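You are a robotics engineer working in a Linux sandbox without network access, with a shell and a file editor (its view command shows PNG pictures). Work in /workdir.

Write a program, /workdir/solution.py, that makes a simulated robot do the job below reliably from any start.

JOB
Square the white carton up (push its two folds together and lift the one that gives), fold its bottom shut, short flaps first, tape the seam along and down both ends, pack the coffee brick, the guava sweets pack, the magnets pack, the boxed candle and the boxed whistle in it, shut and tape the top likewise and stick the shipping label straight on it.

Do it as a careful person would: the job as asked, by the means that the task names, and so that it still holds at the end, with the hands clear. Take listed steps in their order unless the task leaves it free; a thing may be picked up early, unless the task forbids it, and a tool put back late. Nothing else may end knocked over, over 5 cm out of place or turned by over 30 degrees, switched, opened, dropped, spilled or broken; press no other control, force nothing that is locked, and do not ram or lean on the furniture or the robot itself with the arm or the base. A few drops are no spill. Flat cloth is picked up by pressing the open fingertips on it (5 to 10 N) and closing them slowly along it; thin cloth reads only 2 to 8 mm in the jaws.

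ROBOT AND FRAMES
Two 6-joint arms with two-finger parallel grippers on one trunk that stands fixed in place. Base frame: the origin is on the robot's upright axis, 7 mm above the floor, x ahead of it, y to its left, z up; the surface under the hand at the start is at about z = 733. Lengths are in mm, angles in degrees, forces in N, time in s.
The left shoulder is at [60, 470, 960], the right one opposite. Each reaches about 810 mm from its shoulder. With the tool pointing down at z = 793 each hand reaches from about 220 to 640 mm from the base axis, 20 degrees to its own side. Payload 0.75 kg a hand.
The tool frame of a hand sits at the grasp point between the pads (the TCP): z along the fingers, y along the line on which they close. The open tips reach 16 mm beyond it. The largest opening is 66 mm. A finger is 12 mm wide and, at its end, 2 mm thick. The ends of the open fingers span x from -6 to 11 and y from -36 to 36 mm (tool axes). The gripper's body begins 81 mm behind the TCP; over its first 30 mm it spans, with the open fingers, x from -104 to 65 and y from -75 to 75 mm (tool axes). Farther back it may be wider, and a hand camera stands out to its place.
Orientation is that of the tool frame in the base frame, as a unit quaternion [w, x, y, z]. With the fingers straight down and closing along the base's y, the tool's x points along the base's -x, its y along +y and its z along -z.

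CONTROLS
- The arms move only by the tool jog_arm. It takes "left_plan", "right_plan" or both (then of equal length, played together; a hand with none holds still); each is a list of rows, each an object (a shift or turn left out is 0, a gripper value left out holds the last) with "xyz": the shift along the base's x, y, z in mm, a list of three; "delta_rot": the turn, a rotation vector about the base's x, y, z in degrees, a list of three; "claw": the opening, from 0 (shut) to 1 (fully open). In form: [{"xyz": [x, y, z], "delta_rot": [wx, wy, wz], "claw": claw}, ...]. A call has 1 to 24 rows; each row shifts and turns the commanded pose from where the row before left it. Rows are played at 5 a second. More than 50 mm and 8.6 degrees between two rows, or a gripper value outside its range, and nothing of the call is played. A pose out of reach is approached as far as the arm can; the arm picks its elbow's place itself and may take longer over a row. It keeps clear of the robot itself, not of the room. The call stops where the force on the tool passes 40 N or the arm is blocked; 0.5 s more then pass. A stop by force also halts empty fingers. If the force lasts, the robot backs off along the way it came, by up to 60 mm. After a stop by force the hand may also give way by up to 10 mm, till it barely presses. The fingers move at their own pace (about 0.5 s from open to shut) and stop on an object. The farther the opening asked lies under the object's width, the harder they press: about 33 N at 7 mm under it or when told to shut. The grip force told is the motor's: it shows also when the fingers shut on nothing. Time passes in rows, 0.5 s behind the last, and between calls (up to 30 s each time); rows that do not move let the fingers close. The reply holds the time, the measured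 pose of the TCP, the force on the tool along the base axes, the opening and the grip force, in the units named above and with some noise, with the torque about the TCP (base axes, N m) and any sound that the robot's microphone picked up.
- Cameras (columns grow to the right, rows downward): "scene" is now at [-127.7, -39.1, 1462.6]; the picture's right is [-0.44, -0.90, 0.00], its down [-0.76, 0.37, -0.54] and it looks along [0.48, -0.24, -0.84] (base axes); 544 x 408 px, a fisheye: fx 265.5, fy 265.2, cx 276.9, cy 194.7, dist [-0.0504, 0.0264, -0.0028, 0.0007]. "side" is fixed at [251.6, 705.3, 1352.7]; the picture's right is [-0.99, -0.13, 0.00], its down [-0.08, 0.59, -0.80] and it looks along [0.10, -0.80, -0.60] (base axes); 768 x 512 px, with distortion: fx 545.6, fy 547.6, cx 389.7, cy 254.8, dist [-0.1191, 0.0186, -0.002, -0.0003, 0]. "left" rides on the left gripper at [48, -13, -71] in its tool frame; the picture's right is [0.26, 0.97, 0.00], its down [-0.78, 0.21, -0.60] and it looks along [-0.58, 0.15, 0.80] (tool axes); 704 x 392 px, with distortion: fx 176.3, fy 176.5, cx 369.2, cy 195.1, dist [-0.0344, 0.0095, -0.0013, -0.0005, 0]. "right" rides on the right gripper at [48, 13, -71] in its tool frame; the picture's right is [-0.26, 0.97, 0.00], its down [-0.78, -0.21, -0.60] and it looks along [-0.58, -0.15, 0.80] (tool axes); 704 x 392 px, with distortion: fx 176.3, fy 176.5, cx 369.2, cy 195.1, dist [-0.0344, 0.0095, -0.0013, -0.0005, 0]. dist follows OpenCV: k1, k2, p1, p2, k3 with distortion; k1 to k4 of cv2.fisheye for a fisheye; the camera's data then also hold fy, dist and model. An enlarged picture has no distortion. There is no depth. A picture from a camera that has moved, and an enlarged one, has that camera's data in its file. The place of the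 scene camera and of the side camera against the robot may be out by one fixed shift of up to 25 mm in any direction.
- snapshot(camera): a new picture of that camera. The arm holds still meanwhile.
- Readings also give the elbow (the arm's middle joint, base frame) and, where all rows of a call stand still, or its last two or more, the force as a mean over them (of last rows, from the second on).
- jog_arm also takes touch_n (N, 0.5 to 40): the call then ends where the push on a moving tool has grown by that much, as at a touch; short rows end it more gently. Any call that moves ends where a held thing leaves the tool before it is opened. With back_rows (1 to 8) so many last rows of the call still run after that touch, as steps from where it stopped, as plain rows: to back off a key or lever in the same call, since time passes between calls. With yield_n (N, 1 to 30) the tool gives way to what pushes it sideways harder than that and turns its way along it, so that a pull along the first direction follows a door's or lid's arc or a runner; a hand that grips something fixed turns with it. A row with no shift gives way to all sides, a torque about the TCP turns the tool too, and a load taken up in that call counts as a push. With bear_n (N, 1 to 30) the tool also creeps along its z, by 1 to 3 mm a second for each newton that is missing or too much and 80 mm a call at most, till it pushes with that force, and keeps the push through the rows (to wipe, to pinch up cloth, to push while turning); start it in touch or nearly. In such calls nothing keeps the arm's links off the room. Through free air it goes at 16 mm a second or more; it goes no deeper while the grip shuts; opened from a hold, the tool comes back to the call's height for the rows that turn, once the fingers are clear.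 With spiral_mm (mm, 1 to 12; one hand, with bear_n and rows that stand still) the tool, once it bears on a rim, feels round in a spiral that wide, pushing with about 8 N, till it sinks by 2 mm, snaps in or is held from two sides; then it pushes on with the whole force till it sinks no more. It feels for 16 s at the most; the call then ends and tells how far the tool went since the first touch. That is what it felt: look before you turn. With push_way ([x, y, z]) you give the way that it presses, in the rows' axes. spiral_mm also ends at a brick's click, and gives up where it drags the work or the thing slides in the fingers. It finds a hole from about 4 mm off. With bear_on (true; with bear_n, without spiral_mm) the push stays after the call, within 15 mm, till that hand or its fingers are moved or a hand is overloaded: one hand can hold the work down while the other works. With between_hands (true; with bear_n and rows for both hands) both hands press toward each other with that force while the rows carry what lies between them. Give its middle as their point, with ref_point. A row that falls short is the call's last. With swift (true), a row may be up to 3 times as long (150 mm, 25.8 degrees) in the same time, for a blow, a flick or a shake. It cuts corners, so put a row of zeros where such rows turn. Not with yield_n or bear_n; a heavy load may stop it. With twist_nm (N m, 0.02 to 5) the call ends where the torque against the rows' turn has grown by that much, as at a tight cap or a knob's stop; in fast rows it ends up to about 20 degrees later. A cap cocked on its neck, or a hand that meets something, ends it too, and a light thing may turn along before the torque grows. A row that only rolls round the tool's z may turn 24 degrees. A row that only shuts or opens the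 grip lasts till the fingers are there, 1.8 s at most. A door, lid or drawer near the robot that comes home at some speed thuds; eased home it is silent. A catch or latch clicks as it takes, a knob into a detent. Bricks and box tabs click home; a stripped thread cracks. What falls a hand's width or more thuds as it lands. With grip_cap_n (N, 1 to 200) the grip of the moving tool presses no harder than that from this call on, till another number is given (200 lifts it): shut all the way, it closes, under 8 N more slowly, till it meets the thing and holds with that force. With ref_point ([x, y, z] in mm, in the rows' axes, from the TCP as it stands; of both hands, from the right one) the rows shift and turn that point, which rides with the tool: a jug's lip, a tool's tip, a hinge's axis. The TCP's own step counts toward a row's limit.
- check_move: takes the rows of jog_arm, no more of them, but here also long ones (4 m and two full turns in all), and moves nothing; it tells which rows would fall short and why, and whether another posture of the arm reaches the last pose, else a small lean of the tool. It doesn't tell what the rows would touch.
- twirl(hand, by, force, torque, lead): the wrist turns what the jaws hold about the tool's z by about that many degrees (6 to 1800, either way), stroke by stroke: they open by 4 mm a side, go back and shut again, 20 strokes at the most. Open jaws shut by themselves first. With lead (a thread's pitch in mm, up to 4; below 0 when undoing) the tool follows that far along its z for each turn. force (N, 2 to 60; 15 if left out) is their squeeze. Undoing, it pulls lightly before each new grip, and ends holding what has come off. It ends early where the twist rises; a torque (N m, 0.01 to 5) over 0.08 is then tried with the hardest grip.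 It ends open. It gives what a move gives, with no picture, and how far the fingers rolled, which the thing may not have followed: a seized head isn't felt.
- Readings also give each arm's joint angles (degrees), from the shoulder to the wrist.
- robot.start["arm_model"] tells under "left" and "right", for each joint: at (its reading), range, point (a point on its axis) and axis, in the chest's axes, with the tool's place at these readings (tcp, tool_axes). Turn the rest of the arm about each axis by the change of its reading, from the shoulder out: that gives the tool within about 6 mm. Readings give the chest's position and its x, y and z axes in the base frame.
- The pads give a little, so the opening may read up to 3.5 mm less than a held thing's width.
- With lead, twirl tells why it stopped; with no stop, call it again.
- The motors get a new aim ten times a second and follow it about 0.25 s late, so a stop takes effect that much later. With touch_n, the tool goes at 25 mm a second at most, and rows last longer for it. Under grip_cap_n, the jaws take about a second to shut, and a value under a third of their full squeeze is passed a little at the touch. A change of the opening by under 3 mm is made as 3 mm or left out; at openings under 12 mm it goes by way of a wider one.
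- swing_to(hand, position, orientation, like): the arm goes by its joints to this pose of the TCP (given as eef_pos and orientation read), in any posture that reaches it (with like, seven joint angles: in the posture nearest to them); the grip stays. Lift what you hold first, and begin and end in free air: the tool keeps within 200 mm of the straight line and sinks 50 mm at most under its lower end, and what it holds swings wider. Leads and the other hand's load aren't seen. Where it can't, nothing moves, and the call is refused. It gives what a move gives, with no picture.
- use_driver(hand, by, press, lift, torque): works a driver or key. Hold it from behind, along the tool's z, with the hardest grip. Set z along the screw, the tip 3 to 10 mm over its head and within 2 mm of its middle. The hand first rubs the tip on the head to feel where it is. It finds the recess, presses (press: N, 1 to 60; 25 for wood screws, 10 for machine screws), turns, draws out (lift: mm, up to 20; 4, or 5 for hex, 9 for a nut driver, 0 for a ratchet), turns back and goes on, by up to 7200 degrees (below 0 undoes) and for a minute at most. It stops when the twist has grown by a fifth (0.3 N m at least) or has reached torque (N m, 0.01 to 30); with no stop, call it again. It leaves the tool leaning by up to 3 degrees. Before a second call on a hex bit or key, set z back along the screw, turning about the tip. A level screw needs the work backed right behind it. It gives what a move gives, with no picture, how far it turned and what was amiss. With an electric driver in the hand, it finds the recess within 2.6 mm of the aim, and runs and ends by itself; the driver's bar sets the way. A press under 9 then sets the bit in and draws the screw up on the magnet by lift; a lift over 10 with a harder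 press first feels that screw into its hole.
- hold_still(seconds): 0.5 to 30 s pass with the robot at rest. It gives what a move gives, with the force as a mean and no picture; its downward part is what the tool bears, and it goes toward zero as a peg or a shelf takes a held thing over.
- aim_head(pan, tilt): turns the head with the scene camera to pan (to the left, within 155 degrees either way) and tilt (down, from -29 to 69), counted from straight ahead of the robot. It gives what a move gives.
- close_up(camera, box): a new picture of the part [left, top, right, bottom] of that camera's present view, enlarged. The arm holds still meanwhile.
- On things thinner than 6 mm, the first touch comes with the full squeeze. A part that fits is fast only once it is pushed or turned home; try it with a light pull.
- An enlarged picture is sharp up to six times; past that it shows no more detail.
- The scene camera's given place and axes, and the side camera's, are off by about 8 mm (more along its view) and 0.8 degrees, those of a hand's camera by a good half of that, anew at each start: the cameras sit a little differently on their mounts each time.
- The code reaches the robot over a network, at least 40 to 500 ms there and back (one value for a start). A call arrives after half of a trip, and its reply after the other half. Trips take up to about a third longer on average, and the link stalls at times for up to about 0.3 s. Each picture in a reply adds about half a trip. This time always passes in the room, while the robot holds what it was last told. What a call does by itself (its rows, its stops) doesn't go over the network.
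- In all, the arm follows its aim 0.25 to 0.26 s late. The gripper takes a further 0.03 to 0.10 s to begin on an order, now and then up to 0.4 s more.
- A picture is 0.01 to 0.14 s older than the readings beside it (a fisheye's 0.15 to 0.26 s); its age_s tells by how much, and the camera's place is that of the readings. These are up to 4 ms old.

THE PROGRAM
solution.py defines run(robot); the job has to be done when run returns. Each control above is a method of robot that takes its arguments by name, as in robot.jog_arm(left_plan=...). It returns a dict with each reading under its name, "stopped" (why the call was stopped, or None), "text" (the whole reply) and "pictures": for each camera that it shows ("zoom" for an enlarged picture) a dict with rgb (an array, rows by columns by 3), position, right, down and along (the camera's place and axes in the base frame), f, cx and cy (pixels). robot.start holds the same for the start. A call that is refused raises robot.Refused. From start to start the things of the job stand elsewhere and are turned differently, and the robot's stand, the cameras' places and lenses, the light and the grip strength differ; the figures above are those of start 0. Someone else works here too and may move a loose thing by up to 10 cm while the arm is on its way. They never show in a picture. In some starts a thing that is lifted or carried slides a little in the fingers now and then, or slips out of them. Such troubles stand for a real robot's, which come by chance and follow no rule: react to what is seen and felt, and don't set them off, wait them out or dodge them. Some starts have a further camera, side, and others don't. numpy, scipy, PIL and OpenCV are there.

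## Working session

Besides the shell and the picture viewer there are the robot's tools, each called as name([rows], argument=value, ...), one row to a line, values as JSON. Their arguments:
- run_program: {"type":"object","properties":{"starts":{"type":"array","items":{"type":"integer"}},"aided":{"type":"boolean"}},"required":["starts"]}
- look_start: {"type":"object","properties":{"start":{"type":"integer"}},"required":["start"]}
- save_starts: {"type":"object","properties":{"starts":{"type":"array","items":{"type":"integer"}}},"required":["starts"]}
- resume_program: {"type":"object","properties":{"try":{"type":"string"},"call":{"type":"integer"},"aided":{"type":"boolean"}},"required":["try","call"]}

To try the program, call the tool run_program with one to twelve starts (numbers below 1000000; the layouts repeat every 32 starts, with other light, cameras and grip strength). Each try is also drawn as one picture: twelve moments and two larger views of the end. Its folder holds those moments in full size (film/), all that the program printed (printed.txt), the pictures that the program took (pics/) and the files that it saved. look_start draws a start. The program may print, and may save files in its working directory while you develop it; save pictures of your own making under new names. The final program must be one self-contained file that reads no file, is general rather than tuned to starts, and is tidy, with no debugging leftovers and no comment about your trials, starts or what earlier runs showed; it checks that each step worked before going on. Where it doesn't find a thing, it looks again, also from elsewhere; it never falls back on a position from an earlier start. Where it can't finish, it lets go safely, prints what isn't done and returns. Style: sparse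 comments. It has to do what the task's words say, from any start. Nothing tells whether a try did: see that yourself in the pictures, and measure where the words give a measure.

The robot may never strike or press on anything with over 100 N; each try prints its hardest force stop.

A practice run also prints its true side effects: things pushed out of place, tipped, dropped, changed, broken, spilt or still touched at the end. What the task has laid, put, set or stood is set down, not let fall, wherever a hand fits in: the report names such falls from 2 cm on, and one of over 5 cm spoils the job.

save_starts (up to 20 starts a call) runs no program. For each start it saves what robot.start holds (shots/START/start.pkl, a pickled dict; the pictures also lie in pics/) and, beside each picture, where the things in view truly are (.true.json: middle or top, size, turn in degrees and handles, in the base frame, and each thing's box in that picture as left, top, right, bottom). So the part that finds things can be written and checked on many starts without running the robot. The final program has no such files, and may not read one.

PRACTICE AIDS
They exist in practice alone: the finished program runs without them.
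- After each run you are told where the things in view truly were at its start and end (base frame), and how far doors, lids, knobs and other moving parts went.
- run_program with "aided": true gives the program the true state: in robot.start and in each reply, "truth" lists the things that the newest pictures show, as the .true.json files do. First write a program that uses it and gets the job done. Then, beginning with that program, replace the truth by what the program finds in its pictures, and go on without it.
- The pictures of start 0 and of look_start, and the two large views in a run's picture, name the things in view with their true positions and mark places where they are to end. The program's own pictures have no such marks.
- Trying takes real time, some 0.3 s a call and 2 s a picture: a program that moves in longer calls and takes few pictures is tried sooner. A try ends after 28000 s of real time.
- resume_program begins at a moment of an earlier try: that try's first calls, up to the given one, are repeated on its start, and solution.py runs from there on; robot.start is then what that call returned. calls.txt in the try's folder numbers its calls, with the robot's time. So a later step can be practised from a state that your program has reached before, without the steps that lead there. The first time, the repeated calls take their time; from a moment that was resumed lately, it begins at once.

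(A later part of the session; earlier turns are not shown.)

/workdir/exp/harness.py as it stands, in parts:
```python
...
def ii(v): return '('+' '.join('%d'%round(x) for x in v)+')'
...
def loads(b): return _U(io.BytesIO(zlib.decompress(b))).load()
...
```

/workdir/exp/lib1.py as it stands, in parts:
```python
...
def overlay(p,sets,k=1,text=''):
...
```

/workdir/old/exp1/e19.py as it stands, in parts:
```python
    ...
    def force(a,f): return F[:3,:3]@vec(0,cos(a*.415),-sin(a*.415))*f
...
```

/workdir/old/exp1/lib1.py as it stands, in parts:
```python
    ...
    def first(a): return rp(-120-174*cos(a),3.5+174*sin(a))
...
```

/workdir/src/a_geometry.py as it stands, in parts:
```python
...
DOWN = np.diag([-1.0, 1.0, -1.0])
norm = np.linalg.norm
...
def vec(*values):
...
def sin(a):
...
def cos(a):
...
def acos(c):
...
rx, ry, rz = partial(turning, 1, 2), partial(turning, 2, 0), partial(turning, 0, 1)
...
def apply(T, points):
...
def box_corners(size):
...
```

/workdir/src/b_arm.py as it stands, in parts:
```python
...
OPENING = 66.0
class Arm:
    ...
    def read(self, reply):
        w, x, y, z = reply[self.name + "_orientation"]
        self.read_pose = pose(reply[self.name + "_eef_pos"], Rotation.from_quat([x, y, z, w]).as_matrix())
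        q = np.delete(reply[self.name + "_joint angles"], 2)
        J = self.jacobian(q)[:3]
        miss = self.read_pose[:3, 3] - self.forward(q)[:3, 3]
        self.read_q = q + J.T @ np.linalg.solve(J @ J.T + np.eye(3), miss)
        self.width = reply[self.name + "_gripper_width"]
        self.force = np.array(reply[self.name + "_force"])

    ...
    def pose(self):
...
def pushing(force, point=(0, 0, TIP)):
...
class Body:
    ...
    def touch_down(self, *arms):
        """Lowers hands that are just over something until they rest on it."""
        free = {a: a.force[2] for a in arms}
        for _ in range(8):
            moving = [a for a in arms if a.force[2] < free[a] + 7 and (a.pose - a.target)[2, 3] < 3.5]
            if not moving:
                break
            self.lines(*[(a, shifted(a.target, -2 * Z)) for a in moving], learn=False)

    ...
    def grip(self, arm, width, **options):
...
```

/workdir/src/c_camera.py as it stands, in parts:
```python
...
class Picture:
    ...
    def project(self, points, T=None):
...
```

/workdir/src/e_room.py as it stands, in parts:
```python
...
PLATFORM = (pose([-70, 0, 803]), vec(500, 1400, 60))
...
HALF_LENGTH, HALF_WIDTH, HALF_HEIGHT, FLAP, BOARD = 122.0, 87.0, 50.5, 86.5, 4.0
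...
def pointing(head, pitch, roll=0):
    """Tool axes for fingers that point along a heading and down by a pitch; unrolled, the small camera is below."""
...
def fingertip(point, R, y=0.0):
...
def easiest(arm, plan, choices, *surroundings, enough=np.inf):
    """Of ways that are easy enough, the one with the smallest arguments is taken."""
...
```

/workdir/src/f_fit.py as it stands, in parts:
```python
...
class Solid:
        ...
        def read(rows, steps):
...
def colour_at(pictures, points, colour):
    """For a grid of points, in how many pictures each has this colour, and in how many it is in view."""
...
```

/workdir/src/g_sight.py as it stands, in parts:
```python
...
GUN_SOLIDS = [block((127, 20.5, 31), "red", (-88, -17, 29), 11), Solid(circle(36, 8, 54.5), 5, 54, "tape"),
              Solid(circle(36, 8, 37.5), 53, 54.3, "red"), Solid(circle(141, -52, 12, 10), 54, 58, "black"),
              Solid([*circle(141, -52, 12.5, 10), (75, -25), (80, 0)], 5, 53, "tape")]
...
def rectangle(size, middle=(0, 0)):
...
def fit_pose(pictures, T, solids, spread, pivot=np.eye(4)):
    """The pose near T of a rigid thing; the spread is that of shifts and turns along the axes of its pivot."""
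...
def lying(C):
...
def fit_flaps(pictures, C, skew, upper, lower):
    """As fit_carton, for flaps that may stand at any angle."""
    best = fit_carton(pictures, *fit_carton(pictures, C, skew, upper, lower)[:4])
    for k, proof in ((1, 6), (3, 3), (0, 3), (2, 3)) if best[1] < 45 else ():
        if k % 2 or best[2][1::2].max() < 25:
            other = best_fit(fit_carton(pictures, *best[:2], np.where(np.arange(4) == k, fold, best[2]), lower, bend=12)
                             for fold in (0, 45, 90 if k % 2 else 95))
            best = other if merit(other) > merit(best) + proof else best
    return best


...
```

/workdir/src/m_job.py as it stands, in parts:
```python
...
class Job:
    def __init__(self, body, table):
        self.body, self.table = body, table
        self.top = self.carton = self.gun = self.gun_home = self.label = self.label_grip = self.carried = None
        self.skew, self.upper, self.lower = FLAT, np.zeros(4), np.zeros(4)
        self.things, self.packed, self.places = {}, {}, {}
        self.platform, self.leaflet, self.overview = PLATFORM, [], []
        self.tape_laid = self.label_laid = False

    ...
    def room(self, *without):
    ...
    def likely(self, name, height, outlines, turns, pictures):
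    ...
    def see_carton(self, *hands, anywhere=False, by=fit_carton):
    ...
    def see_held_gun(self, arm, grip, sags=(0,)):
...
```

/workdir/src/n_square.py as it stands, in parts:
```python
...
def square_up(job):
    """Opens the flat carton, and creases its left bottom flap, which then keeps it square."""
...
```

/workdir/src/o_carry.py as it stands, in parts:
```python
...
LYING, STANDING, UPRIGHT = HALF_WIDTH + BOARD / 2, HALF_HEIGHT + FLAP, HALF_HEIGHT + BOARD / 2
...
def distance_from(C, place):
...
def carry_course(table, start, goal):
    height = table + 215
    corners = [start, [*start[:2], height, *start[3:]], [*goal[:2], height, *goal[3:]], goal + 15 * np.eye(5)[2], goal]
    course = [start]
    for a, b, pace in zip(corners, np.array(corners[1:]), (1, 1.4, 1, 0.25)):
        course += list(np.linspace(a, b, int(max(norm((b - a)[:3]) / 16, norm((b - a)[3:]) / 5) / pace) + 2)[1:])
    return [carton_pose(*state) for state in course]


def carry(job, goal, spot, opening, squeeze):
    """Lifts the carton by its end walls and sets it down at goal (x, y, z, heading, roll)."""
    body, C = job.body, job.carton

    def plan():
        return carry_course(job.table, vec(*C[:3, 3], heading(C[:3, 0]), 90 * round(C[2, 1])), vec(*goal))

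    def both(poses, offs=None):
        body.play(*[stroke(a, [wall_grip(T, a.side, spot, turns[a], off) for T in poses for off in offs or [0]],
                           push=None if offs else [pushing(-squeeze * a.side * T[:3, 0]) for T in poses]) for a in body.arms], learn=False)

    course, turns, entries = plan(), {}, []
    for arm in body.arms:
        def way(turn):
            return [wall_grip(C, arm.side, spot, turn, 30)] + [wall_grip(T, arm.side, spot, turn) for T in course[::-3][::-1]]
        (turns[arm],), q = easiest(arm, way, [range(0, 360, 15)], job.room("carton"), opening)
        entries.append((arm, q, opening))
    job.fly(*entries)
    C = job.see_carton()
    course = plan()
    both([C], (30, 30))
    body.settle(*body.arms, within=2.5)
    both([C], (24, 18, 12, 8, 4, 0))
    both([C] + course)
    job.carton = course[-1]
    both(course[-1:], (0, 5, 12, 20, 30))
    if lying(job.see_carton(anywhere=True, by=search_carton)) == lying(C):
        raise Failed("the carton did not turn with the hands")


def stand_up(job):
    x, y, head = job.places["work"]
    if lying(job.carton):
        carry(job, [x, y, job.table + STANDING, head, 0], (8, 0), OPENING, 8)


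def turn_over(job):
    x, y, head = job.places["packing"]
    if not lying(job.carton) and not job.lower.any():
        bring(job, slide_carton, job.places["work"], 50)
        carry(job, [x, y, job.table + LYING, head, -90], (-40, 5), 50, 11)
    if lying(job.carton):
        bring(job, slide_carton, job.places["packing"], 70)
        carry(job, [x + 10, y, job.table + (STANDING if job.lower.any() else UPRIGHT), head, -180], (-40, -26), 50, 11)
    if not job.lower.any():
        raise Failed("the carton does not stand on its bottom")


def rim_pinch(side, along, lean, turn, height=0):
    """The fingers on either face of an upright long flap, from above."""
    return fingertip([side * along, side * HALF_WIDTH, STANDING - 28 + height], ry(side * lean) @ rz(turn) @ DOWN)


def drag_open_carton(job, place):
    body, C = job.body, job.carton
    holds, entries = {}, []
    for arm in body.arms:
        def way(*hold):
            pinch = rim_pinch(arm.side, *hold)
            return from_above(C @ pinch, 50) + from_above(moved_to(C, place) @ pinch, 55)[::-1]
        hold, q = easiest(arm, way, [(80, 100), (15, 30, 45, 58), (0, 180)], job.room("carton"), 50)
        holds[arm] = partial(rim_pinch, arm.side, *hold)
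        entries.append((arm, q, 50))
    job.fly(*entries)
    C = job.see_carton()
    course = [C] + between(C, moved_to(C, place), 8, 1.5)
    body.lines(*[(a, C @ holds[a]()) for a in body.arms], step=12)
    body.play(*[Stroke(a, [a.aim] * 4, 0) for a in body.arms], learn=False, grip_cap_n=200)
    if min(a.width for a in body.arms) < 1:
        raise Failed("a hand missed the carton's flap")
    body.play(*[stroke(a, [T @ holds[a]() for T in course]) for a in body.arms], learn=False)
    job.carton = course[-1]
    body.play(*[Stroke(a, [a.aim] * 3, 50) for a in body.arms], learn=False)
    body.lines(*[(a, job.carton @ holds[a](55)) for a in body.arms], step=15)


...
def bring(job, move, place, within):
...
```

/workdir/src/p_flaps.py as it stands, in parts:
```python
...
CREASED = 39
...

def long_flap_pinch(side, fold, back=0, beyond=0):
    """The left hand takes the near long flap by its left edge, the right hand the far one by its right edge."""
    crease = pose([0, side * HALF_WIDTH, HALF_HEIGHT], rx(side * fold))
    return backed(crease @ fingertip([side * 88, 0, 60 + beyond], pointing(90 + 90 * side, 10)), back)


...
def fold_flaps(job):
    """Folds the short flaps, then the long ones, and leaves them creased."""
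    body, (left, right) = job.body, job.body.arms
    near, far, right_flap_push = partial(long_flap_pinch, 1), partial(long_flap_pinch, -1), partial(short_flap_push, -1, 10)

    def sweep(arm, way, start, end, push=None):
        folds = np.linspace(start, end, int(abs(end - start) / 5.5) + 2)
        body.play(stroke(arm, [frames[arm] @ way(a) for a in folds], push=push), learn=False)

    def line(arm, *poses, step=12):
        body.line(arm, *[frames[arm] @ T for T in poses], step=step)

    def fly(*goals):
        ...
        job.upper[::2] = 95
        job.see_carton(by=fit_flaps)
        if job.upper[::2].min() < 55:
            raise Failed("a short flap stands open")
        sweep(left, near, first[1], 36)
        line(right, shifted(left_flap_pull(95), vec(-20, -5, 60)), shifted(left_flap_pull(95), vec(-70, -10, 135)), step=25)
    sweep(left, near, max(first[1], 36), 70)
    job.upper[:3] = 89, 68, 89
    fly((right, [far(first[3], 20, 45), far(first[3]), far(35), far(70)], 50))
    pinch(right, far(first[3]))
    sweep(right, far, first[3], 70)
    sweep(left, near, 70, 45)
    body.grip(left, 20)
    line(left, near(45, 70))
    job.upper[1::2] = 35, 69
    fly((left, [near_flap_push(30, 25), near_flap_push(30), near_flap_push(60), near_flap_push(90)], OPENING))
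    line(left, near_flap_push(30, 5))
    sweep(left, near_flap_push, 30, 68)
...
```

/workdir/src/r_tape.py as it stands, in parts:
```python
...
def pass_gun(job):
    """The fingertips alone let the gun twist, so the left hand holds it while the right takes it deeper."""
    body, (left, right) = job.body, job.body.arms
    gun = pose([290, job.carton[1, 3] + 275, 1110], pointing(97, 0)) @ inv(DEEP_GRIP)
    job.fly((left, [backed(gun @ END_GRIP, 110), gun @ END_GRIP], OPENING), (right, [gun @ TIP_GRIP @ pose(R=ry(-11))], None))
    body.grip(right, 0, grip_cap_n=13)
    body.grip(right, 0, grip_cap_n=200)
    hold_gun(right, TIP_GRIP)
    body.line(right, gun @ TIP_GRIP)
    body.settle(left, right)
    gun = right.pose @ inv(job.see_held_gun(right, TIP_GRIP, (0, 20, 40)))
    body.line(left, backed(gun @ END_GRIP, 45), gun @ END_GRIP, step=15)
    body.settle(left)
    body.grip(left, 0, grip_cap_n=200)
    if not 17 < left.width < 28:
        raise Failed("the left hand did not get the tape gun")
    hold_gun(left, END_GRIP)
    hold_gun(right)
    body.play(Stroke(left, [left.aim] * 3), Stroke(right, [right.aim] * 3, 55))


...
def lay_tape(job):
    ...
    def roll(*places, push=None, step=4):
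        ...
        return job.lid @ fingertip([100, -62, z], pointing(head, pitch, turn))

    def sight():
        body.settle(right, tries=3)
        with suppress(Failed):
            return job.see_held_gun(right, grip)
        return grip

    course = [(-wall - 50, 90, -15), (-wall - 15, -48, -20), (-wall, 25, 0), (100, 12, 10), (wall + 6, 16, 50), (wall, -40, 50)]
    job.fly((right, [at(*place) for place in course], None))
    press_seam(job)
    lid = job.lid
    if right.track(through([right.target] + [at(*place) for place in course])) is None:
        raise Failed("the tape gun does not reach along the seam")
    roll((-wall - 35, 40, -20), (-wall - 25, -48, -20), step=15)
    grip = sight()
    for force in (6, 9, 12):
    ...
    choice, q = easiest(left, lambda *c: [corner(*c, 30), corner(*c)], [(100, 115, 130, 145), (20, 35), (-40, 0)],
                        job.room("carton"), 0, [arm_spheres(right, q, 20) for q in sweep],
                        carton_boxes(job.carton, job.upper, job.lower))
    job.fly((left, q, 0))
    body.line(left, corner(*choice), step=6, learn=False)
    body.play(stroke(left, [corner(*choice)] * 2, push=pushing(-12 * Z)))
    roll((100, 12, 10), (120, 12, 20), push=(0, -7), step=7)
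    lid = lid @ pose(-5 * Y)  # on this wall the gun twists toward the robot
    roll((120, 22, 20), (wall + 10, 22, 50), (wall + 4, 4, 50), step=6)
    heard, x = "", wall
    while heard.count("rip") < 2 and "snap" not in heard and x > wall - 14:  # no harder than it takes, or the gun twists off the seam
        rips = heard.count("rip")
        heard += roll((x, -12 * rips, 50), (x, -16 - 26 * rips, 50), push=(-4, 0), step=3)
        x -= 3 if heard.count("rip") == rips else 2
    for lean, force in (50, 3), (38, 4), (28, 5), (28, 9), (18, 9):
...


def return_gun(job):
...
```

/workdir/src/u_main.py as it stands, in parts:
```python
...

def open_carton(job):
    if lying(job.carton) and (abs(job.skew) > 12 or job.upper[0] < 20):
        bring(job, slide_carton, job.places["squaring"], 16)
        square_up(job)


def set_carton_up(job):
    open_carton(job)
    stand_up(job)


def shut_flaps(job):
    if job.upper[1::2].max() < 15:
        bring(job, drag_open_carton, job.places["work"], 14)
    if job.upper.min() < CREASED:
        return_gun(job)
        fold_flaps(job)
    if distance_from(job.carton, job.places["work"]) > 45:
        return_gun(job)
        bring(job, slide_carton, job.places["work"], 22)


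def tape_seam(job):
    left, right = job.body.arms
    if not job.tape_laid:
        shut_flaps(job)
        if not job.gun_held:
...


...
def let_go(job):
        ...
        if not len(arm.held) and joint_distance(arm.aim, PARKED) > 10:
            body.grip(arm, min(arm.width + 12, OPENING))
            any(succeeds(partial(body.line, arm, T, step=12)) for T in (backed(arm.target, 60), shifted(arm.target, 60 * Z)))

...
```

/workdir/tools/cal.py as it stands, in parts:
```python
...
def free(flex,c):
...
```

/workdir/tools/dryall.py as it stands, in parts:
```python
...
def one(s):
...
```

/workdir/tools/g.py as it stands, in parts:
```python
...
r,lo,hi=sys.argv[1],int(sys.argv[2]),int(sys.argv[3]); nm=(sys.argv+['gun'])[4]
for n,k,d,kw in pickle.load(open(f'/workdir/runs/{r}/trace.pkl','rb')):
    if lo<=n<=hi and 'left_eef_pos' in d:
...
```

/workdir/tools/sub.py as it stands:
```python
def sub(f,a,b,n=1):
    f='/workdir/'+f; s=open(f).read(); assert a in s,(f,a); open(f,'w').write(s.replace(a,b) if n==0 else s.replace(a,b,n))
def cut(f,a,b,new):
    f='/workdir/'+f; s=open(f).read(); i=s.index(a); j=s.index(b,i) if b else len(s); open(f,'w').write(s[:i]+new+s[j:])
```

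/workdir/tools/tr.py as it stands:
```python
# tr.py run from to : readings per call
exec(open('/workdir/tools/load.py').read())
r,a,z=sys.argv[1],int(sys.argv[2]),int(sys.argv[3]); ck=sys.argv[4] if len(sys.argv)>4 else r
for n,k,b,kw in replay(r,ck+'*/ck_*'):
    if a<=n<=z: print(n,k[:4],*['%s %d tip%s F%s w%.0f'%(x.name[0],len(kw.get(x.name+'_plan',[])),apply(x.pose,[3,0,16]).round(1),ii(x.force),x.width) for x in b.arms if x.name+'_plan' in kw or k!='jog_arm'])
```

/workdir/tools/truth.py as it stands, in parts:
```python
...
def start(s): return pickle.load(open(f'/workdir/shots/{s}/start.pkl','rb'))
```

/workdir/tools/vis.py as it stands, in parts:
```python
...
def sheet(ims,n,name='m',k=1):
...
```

```bash
cd /workdir && cat > /tmp/e.py <<'EOF'
exec(open('/workdir/tools/sub.py').read())
sub('src/g_sight.py','if k % 2 or best[2][1::2].max() < 25:','if k % 2 and not lying(C) or best[2][1::2].max() < 25:')
sub('src/u_main.py','body.grip(arm, min(arm.width + 12, OPENING))','body.grip(arm, 55 if 1 < arm.width < 6 else min(arm.width + 12, OPENING))')
# far pinch
sub('src/p_flaps.py','''def long_flap_pinch(side, fold, back=0, beyond=0):''','''def long_flap_pinch(side, pitch, fold, back=0, beyond=0):''')
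sub('src/p_flaps.py','pointing(90 + 90 * side, 10)), back)','pointing(90 + 90 * side, pitch)), back)')
sub('src/p_flaps.py','''    near, far, right_flap_push = partial(long_flap_pinch, 1), partial(long_flap_pinch, -1), partial(short_flap_push, -1, 10)
''','''    near, right_flap_push = partial(long_flap_pinch, 1, 10), partial(short_flap_push, -1, 10)

    def far_way(pitch):
        return [job.carton @ long_flap_pinch(-1, pitch, *at) for at in ((first[3], 8, 42), first[3:], (35,), (70,), (70, 70))]
''')
sub('src/p_flaps.py','''    fly((right, [far(first[3], 20, 45), far(first[3]), far(35), far(70)], 50))
''','''    (pitch,), q = easiest(right, far_way, [(10, 18, 25)], job.room("carton"), 50, enough=9)
    job.fly((right, q, 50))
    far, frames[right] = partial(long_flap_pinch, -1, pitch), job.see_carton()
''')
# carry
sub('src/o_carry.py','''    height = table + 215
''','''    height = table + 215 if start[4] != goal[4] else goal[2] + 20
''')
sub('src/o_carry.py','def carry(job, goal, spot, opening, squeeze):','def carry(job, goal, spot, opening):')
sub('src/o_carry.py','pushing(-squeeze * a.side','pushing(-11 * a.side')
sub('src/o_carry.py','''by=search_carton)) == lying(C):''','''by=search_carton)) != lying(course[-1]):''')
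cut('src/o_carry.py','def stand_up(job):','def turn_over','''def lift_carton(job, place):
    """Sets the carton on end; if it lies, with its creased flap up."""
    x, y, head = place
    if lying(job.carton):
        carry(job, [x, y, job.table + STANDING, head - 2, -180 * job.lower.any()], (4, 0), OPENING)
    else:
        carry(job, [x, y, job.carton[2, 3], head, 0], (0, 10), 50)


''')
sub('src/o_carry.py',', 50, 11)',', 50)',0)
cut('src/o_carry.py','def rim_pinch','def drag_open','''def rim_pinch(side, lean, turn, height=0):
    """The fingers on either face of an upright long flap, from above and clear of the short one."""
    along = min(100, HALF_LENGTH - 30 * sin(lean) / cos(lean))
    return fingertip([side * along, side * HALF_WIDTH, STANDING - 24 + height], ry(side * lean) @ rz(turn) @ DOWN)


''')
sub('src/o_carry.py','[(80, 100), (15, 30, 45, 58), (0, 180)]','[(15, 30, 45, 58), (0, 180)]')
cut('src/u_main.py','def open_carton','def tape_seam','''def open_carton(job):
    if lying(job.carton) and (abs(job.skew) > 12 or max(job.upper[0], job.lower[0]) < 20):
        bring(job, slide_carton, job.places["squaring"], 16)
        square_up(job)


def stand_up(job):
    open_carton(job)
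    if lying(job.carton):
        lift_carton(job, job.places["work"])


def shut_flaps(job):
    work = job.places["work"]
    if job.lower.any() and job.upper.max() < 15:
        bring(job, drag_open_carton, work, 14)
    if job.upper.min() < CREASED:
        return_gun(job)
        bring(job, lift_carton, work, 32)
        fold_flaps(job)
    if distance_from(job.carton, work) > 45:
        return_gun(job)
        bring(job, slide_carton, work, 22)


''')
sub('src/u_main.py','set_carton_up','stand_up')
# tape
sub('src/r_tape.py','''    roll((120, 22, 20), (wall + 10, 22, 50), (wall + 4, 4, 50), step=6)''','''    roll((120, 22, 20), (wall + 10, 22, 50), (wall + 6, -12, 50), step=6)''')
sub('src/r_tape.py','x > wall - 14:','x > wall - 20:')
sub('src/r_tape.py','roll((x, -12 * rips, 50), (x, -16 - 26 * rips, 50)','roll((x, -12, 50), (x, -18 - 24 * rips, 50)')
sub('src/r_tape.py',', -48, -20)',', -55, -20)',0)
EOF
python3 /tmp/e.py && python3 tools/build.py full && time python3 tools/dryall.py
```

```text
0: 464c room+3 pack+1
1: 452c room+1 pack+2
2: 485c room+5
3: 424c room+2
4: 406c
5: 424c pack+1
6: 480c room+5
7: 465c room+2 pack+2
8: 505c room+6 pack+1
9: 485c room+5
10: 468c room+4
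11: 482c room+5
12: 496c room+5 pack+1
13: 460c room+2 pack+1
14: 462c room+3 pack+1
15: 453c room+3
16: 478c room+4 pack+1
17: 431c room+1 pack+1
18: 453c room+2 pack+1
19: 415c
20: 413c
21: 419c pack+1
22: 447c room+2 pack+1
23: 263c room+1 FAIL pack: Failed('no hand can take the guava sweets pack to the carton') fill:62 ['guava sweets pack']
24: 476c room+4 pack+1
25: 421c pack+1
26: 427c room+1
27: 440c room+2 pack+1
28: 535c room+5 pack+3 pack 24s
29: 414c
30: 452c room+2 pack+1
31: 457c room+3
real	4m44.953s
user	9m11.185s
sys	0m3.053s
```

```bash
cd /workdir && awk '$1>=110 && $1<=225' runs/093_start86/log.txt | grep -E "see_carton|TROUBLE|TEXT|plan| sq |touch" | cut -c1-170; for s in 77:485:491 81:360:366 80:44:50; do IFS=: read a b c <<< "$s"; echo "== $a"; awk -v b=$b -v c=$c '$1>=b && $1<=c' runs/093_start$a/log.txt | cut -c1-170; done
```

```text
110 t212 see_carton 58/69 at (396 -140 79) err (0 -3 1 0) skew 88 (0 0 0 0) W2 B[0 0 0? 0?] T[0 0 0? 0]
117 t222 touch 6.65 -0.87
124 t233 sq 1.60 W2 tips [105.7   6.9] [-292.7   10.7] d 398 F (6 7 14) (-7 -17 -1)
125 t235 sq 14 W2 tips [107.   7.] [-290.    41.3] d 399 F (5 11 14) (-4 -16 -4)
126 t237 sq 35 W2 tips [113.1  11.3] [-264.2   99.4] d 387 F (5 2 3) (-3 -8 -3)
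127 t240 sq 72 W2 tips [138.6  20.3] [-202.6  160.7] d 369 F (8 19 15) (-14 -37 10)
131 t250 sq 45 W2 tips [113.5  15.4] [-233.8  102.9] d 358 F (-2 1 2) (-1 -1 -5)
132 t253 sq 68 W2 tips [117.8  13.1] [-182.7  138.1] d 326 F (2 -1 1) (-5 -3 0)
133 t256 sq 97 W2 tips [124.   30.6] [-112.4  137.8] d 260 F (2 -2 -1) (-5 -3 -1)
134 t257 sq 92 W2 tips [122.8  29.9] [-128.9  133.8] d 272 F (1 0 0) (6 4 0)
136 t260 see_carton 15/74! FAILED
136 t260 TROUBLE the carton is not to be seen open_carton:2410>square_up:1521>see_carton:1336
142 t269 see_carton 24/77! FAILED
148 t275 see_carton 23/69! 58/70 at (404 -122 77) err (0 -3 1 0) skew 88 (0 0 0 0) W2? B[0? 0? 0? 0?] T[0? 0? 0? 0?]
155 t275 plan slide [('right', 14, ((396, -140, np.float64(76.51428699322041)), 0, 315, -10))]
157 t299 see_carton 50/62 at (404 -122 77) err (0 -4 1 0) skew 88 (0 0 0 0) W2 B[0? 0? 0 0] T[0? 0 0 0]
167 t312 see_carton 47/58 at (400 -136 69) err (0 -3 1 0) skew 88 (0 0 0 0) W2 B[0? 0? 0 0] T[0? 0 0 0]
167 t312 plan slide [('left', 10, ((396, -140, 78), np.float64(170.0), 90, 10)), ('right', 15, ((396, -140, 78), np.float64(-136.0), 315, 10))]
170 t320 see_carton 41/52 at (401 -136 70) err (0 -3 1 0) skew 88 (0 0 0 0) W2 B[0 0 0? 0?] T[0 0 0? 0]
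181 t335 see_carton 44/54 at (395 -141 79) err (1 -3 1 0) skew 88 (0 0 0 0) W2 B[0? 0 0? 0] T[0 0 0? 0]
183 t341 see_carton 58/70 at (395 -141 79) err (1 -3 1 0) skew 88 (0 0 0 0) W2 B[0 0 0? 0?] T[0 0 0? 0]
191 t352 touch 0.27 -0.92
198 t363 sq 1.60 W2 tips [112.7   1.4] [-293.4   10.1] d 406 F (7 14 16) (-5 -20 0)
199 t365 sq 14 W14 tips [112.7   1.5] [-289.4   42.5] d 404 F (8 14 13) (-4 -16 -4)
200 t367 sq 35 W36 tips [113.5   1.9] [-263.1  102.4] d 390 F (2 5 1) (-3 -9 -1)
201 t370 sq 72 W74 tips [114.4   3.7] [-173.4  166.6] d 331 F (2 1 0) (-4 -6 5)
205 t380 sq 45 W44 tips [118.6   4.7] [-235.3  103. ] d 367 F (-1 3 2) (-1 -2 -5)
206 t383 sq 68 W64 tips [120.4   3.7] [-184.6  140.3] d 334 F (3 0 2) (-6 -7 3)
207 t386 sq 97 W91 tips [132.6  20.9] [-108.4  152.8] d 275 F (5 4 -1) (-4 -6 13)
208 t388 sq 92 W86 tips [130.5  21. ] [-125.9  152.4] d 288 F (5 4 -2) (7 1 12)
210 t390 see_carton 64/77 at (413 -66 78) err (0 -1 1 -1) skew 5 (1 1 1 1) W86 B[0 0 0? 0?] T[0 0 0? 0]
217 t417 see_carton 63/73 at (424 -77 73) err (0 -2 1 0) skew 3 (35 1 2 1) W88 B[36 0 0? 0] T[0? 0 0? 0]
222 t431 see_carton 64/72 at (424 -77 73) err (-1 -2 1 0) skew 2 (43 1 2 1) W88 B[45 0 0? 0] T[0? 0 0? 0]
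224 t434 see_carton 53/80 at (427 -67 72) err (1 1 0 0) skew 3 (44 0 3 0) W85 B[45 0 0? 0] T[0? 0 0? 0]
== 77
487 t1105 see_thing 70/72 boxed can (1 0 -0; 0.9) (40 38)
491 t1116 picked boxed candle 0.00 [-1.6 -0.1 -1.4 -0.1  0.3 -0. ]
491 t1116 TROUBLE the boxed candle is not in the fingers fill:2455>pack_one:2294>pick:2166
== 81
366 t795 picked magnets pack 0.00 [ 1.2  1.   2.9  0.1 -0.2  0.3]
366 t795 TROUBLE the magnets pack is not in the fingers fill:2455>pack_one:2294>pick:2166
== 80
44 t101 CHECKPOINT survey real 165
44 t101 plan aside boxed whi right (270, -45, 0, 0, 0) (615 -54) (310 45)
47 t111 see_thing 51/51 boxed whi (-0 0 -0; 1.1) (45 34)
50 t120 picked boxed whistle 0.00 [ 0.6  0.5  0.8  0.2 -0.5  0.1]
50 t120 TROUBLE the boxed whistle is not in the fingers make_room:2279>move_aside:2258>pick:2166
```

```bash
cd /workdir && grep -h " touch " runs/09[0-3]*/log.txt | awk '{printf "%s/%s ",$4,$5}'; echo; python3 tools/tr.py 093_start86 111 119; python3 tools/g.py 093_start77 484 491 candle;  python3 tools/g.py 093_start80 44 50 whistle
```

```text
1.86/-0.97 5.14/2.11 4.84/1.18 11.58/1.88 7.41/0.25 7.28/4.29 4.72/0.86 6.60/1.07 5.30/0.93 3.54/0.09 6.03/2.16 5.46/2.22 4.95/1.15 5.03/1.16 4.33/0.11 4.29/-0.47 4.25/-0.13 5.20/1.40 5.74/2.51 5.33/0.01 3.24/-0.11 2.26/-1.36 2.36/-1.27 2.48/-1.44 2.30/-1.02 4.84/2.48 5.40/0.99 5.09/1.85 3.42/-0.79 4.55/1.00 4.39/0.60 5.28/1.01 6.39/3.25 5.08/-0.08 4.97/0.61 4.20/-0.35 5.94/1.67 4.69/0.97 3.92/0.01 4.05/0.27 6.34/1.12 5.45/2.22 5.46/2.64 6.28/0.59 6.65/-0.87 0.27/-0.92 3.63/0.41 
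111 jog_ l 6 tip[442.7  77.6 759.7] F(0 -2 3) w0 r 6 tip[ 357.9 -325.5  764.9] F(-4 -2 2) w66
112 jog_ l 5 tip[441.2  77.6 742.4] F(-4 3 3) w0 r 5 tip[ 358.5 -323.3  752.7] F(-5 -2 2) w66
113 jog_ l 2 tip[444.1  76.4 742.1] F(2 -1 2) w0 r 2 tip[ 361.3 -322.6  751.8] F(-2 -1 2) w66
114 jog_ l 2 tip[444.5  76.6 740.8] F(0 -1 3) w0 r 2 tip[ 361.  -323.   750.2] F(-2 0 2) w66
115 jog_ r 2 tip[ 360.9 -323.   748.5] F(-2 0 3) w66
116 jog_ r 2 tip[ 361.1 -323.   747.9] F(-3 -4 9) w66
117 jog_ r 2 tip[ 361.6 -323.3  747.7] F(-12 -10 23) w66
118 jog_ l 5 tip[440.7  78.5 738.4] F(4 -2 -5) w0 r 5 tip[ 363.8 -322.8  758.1] F(3 0 -4) w66
119 jog_ r 2 tip[ 363.7 -322.8  758.1] F(5 1 -4) w66
484 jog_ t1099 l15 [357, -54, 984] w58.4 F[0, 0, -4] ([400, 477, 754], -1.0, 0) 
485 jog_ t1105 l22 [400, 480, 842] w66.0 F[6, 0, -2] ([400, 477, 754], -1.0, 0) 
488 jog_ t1108 l4 [401, 480, 809] w66.0 F[0, 0, 3] ([461, 427, 754], 3.0, 0) 
489 jog_ t1109 l2 [400, 479, 808] w66.0 F[1, 0, 2] ([476, 414, 754], 1.0, 0) 
490 jog_ t1111 l6 [399, 477, 769] w66.0 F[1, 1, 2] ([476, 414, 754], 1.0, 0) 
491 jog_ t1116 l3 [398, 477, 768] w0.0 F[0, 0, 3] ([476, 414, 754], 1.0, 0) 
44 hold t101 ([611, -53, 749], -38.0, 0) 
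45 jog_ t111 r24 [617, -61, 833] w66.1 F[-10, -6, 2] ([611, -53, 749], -38.0, 0) 
48 jog_ t114 r4 [617, -60, 798] w66.1 F[-8, -4, 4] ([535, -49, 749], -36.0, 0) 
49 jog_ t116 r6 [617, -59, 768] w66.1 F[-6, -2, 3] ([535, -49, 749], -36.0, 0) 
50 jog_ t120 r3 [617, -59, 764] w0.0 F[-6, -4, 3] ([538, -50, 749], -39.0, 0) 
```

```bash
cd /workdir && python3 - <<'EOF'
exec(open('/workdir/tools/sub.py').read())
sub('src/b_arm.py','''        free = {a: a.force[2] for a in arms}
        for _ in range(8):
            moving = [a for a in arms if a.force[2] < free[a] + 7 and (a.pose - a.target)[2, 3] < 3.5]
''','''        def resistance(arm):
            return vec(arm.force[2], (arm.pose - arm.target)[2, 3])

        limits = {a: resistance(a) + [7, 3.5] for a in arms}
        for _ in range(9):
            moving = [a for a in arms if np.all(resistance(a) < limits[a])]
''')
import glob,pickle
for d in sorted(glob.glob('/workdir/runs/09[0-3]*')):
    tr=pickle.load(open(d+'/trace.pkl','rb'))
    for i,(n,k,r,kw) in enumerate(tr):
        if 'left the tool' in (r.get('stopped') or ''):
            a='left' if 'left hand' in r['stopped'] else 'right'
            prev={}
            for _,_,x,_ in tr[:i]: prev.update({t['name']:t for t in x.get('truth') or []})
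            nxt={}
            for _,_,x,_ in tr[i:i+25]: nxt.update({t['name']:t for t in x.get('truth') or []})
            mv=[(k[:12],[round(c) for c in t['centre']],t.get('tilt')) for k,t in nxt.items() if 'carton' not in k and k in prev and sum(abs(p-q) for p,q in zip(t['centre'],prev[k]['centre']))>4]
            print(d[14:],n,a,[round(x) for x in r[a+'_eef_pos']],mv)
EOF
```

```text
090_start40 131 left [549, 210, 832] [('guava sweets', [544, 209, 816], 1)]
090_start40 372 right [481, -397, 1211] [('red tape gun', [558, -512, 791], 44)]
090_start47 332 right [479, -490, 821] [('red tape gun', [518, -497, 770], 0)]
091_start33 53 left [467, 323, 849] [('magnets pack', [483, 293, 773], 30)]
091_start33 213 right [447, -417, 1067] [('red tape gun', [417, -628, 784], 90)]
092_start65 664 right [415, -449, 1072] [('red tape gun', [572, -581, 775], 0)]
092_start68 276 left [292, 343, 840] [('coffee brick', [366, 77, 976], 19)]
092_start75 82 left [339, 14, 838] [('boxed whistl', [324, 412, 821], 2)]
093_start77 526 left [480, 323, 888] [('boxed candle', [473, 379, 754], 0)]
093_start80 413 left [320, 250, 836] [('coffee brick', [321, 249, 820], 0)]
```

```bash
cd /workdir && cat > /tmp/b.py <<'EOF'
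exec(open('/workdir/tools/vis.py').read())
class S: n=t=0
SPY=S()
ims=[]
for f in ('091_start33/kp_0247_see_gun.pkl','090_start40/kp_0400_see_gun.pkl'):
    (before,looks),T=loads(open('/workdir/runs/'+f,'rb').read()); print(f,[c for c,p in looks],T.get('red tape gun'))
    c=vec(417,-628,784) if '33' in f else vec(558,-512,791)
    best={}
    for cam,p in looks:
        uv=p.project(c+box_corners([230,200,60])); h,w=p.rgb.shape[:2]; m=p.project(c)
        if 30<m[0]<w-30 and 30<m[1]<h-30 and np.ptp(uv[:,0])>best.get(cam,(0,))[0]:
            a=np.int32(np.clip(uv.min(0),0,[w,h])); b=np.int32(np.clip(uv.max(0),0,[w,h])); im=p.rgb[a[1]:b[1],a[0]:b[0],::-1]
            best[cam]=np.ptp(uv[:,0]),cv2.resize(im,None,fx=330/max(im.shape),fy=330/max(im.shape))
    ims+=[v[1] for v in best.values()]
for f in sorted(glob.glob('/workdir/runs/093_start83/kp_01*see_held_gun.pkl'))[:3]:
    (before,looks),T=loads(open(f,'rb').read()); ims.append(cv2.resize(looks[0][1].rgb[...,::-1],(330,248)))
sheet(ims,3)
EOF
python3 /tmp/b.py
```

```text
091_start33/kp_0247_see_gun.pkl ['scene', 'scene', 'scene', 'scene', 'scene', 'scene', 'scene', 'scene', 'left', 'right', 'scene', 'left', 'right', 'scene', 'left', 'right', 'scene', 'left', 'right', 'scene', 'left', 'right'] {'name': 'red tape gun', 'centre': [416.9, -628.2, 782.1], 'size': [307.0, 125.0, 58.0], 'yaw': 85.1, 'tilt': 90, 'foot_top_z': [646.0, 922.0], 'handles': [[409.0, -715.2, 744.1]]}
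090_start40/kp_0400_see_gun.pkl ['scene', 'scene', 'scene', 'scene', 'scene', 'scene', 'left', 'right', 'scene', 'left', 'right', 'scene', 'left', 'right', 'scene', 'left', 'right'] {'name': 'red tape gun', 'centre': [560.8, -512.1, 789.4], 'size': [307.0, 125.0, 58.0], 'yaw': 108.1, 'tilt': 44, 'foot_top_z': [689.0, 893.0], 'handles': [[601.9, -596.0, 775.4]]}
```

View /workdir/view/m.png

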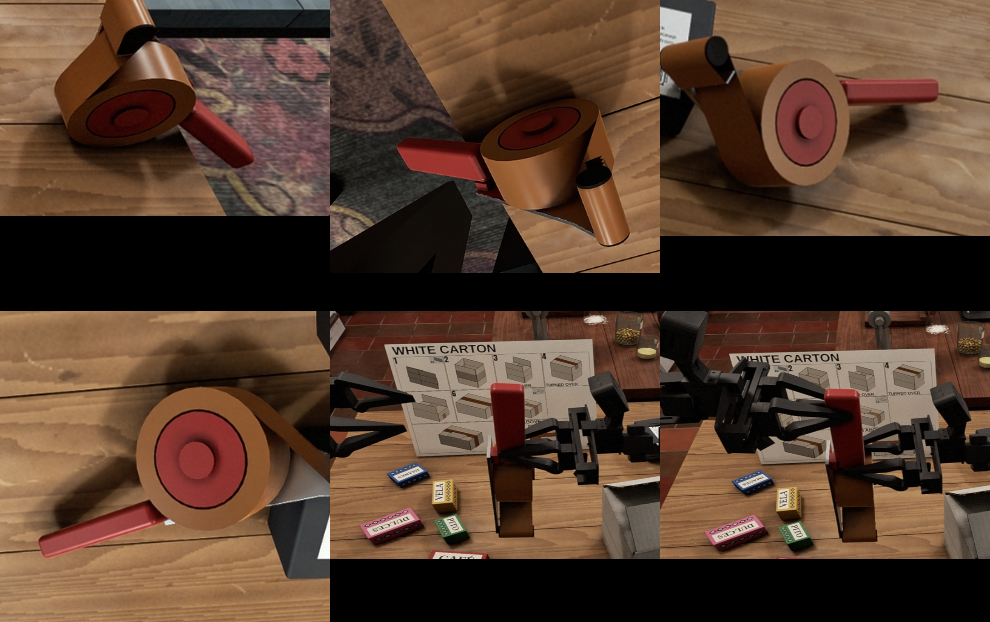

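```bash
cd /workdir && cat > /tmp/b.py <<'EOF'
exec(open('/workdir/tools/vis.py').read())
class S: n=t=0
SPY=S()
def fit_fallen(pictures, T, solids, table):
    corners, middle = np.concatenate([s.pieces[:, 0] for s in solids]), solids[0].pieces.mean((0, 1))
    eye, refine = pictures[0].eye, partial(fit_pose, pictures, solids=solids)
    def resting(R):
        ray = T[:3,3] - eye
        return pose(eye + ray * (table - ((corners - middle) @ R[2]).min() - eye[2]) / ray[2], R) @ pose(-middle)
    fits = [(resting(T[:3,:3]@rz(a)@ry(b)@rx(c)),) for a,b,c in itertools.product((0,-30,30,150,180,210),(-35,0,35),range(0,360,45))]
    for count, spread in (len(fits), 16), (30, 12), (8, 5):
        fits = sorted((refine(T, spread=[spread] * 6) for T, *_ in fits[-count:]), key=merit)
        print([f'{f[1]:.0f}/{f[2]:.0f}' for f in fits[-6:]])
    return fits[-1]
ims=[]
for f in ('091_start33/kp_0247_see_gun.pkl','090_start40/kp_0400_see_gun.pkl'):
    (before,looks),T=loads(open('/workdir/runs/'+f,'rb').read()); job=loads(before)[0]; t=T['red tape gun']
    for c,p in looks: p.balanced=np.float32(p.rgb*job.body.balance[c])
    P=[p for c,p in looks]; k=[c for c,p in looks].index('left')
    ov=job.overview or P[1:k-4]
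    for p in ov: p.balanced=np.float32(p.rgb*job.body.balance['scene'])
    if not hasattr(job,'platform'): job.platform=PLATFORM
    G=job.likely('tape gun',30,{'red':rectangle((136,40))},range(0,180,15),ov+P[k:k+2]); print([ii(g[:3,3]) for g in G],t['handles'])
    g=min(G,key=lambda g:norm(g[:3,3]-t['handles'][0]))
    def cover(p): uv=p.project(np.array(t['centre'])+box_corners([200,200,50])); return np.mean((uv>0)&(uv<p.rgb.shape[1::-1]))*1e4+p.focal[0]
    pics=[max((p for c,p in looks[k+2:] if c==cam),key=cover) for cam in('scene','left','right')]
    t0=time.time(); G,f,n=fit_fallen(pics,g,GUN_SOLIDS,job.table); print(time.time()-t0,ii(apply(G,29*Z)-t['centre']),ii(apply(G,[-93,-17,29])-t['handles'][0]),acos(G[2,2]))
    ims+=[overlay(p,[(GUN_SOLIDS,[G]*5)]) for p in pics]
sheet(ims,3,k=.55)
EOF
python3 /tmp/b.py
```

```text
['(408 -630 771)', '(336 310 771)', '(400 -570 771)'] [[409.0, -715.2, 744.1]]
['82/187', '54/125', '68/152', '87/189', '90/194', '74/153']
['68/155', '62/142', '89/201', '81/178', '57/123', '75/157']
['69/157', '67/153', '90/202', '71/158', '81/178', '78/153']
33.386815786361694 (-32 -41 51) (-1 112 24) 58.86380574824994
['(828 -666 770)', '(608 -614 770)', '(544 -494 770)'] [[601.9, -596.0, 775.4]]
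['87/202', '38/93', '55/112', '134/241', '199/251', '202/248']
['58/126', '50/99', '168/239', '204/247', '205/249', '205/247']
['57/127', '52/100', '204/247', '205/247', '206/247', '207/248']
32.21229028701782 (-2 -1 1) (-1 0 1) 44.61694303711736
```

```bash
cd /workdir && python3 - <<'EOF'
s=open('/tmp/b.py').read()
i,j=s.index('def fit_fallen'),s.index('ims=[]')
s=s[:i]+'''def fit_fallen(pictures, T, solids, table, count=20000):
    """The pose of a thing that may rest any way up, if the first picture shows its main colour at T."""
    random, eye = np.random.default_rng(0), pictures[0].eye
    turns = Rotation.random(count, random_state=0).as_matrix()
    middles = random.choice([s.pieces.mean((0, 1)) for s in solids if s.colour == solids[0].colour], count)
    rays = T[:3, 3] + random.normal(size=(count, 3)) * 8 - eye
    places = eye + rays * (table + random.uniform(5, 75, (count, 1)) - eye[2]) / rays[:, 2:] - np.einsum("nij,nj->ni", turns, middles)
    cover = 0
    for solid, colour in zip(solids, (solids[0].colour, "not wood")):
        inner = 0.8 * random.choice(solid.pieces[:, 0], 40) + 0.2 * solid.pieces.mean((0, 1))
        shown, seen = colour_at(pictures, inner @ turns.swapaxes(1, 2) + places[:, None], colour)
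        cover += (shown - 0.5 * seen).mean(1)
    print(np.sort(cover)[[-80,-1]])
    fits = [(pose(places[k], turns[k]),) for k in np.argsort(cover)[-80:]]
    for count, spread in (80, 14), (20, 12), (6, 5):
        fits = sorted((fit_pose(pictures, T, solids, [spread] * 6) for T, *_ in fits[-count:]), key=merit)
        print([f'{f[1]:.0f}/{f[2]:.0f}' for f in fits[-8:]])
    return fits[-1]
'''+s[j:]
open('/tmp/b.py','w').write(s)
EOF
python3 /tmp/b.py
```

```text
['(408 -630 771)', '(336 310 771)', '(400 -570 771)'] [[409.0, -715.2, 744.1]]
[1.21 1.65]
['57/123', '98/199', '80/159', '127/254', '94/178', '250/288', '250/288', '252/289']
['70/151', '96/199', '79/158', '126/257', '96/186', '250/288', '252/289', '253/289']
['82/160', '94/186', '131/260', '251/288', '252/289', '253/289']
42.997865200042725 (-1 -2 0) (-1 -1 0) 90.20000600701565
['(828 -666 770)', '(608 -614 770)', '(544 -494 770)'] [[601.9, -596.0, 775.4]]
[0.43 0.79]
['136/231', '151/237', '200/245', '205/254', '203/249', '204/246', '205/245', '206/246']
['206/247', '206/247', '206/246', '206/246', '206/246', '206/246', '208/246', '208/246']
['206/246', '206/246', '206/246', '206/246', '208/246', '208/246']
41.68991303443909 (-2 -1 0) (-1 -1 1) 44.01742124855677
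```

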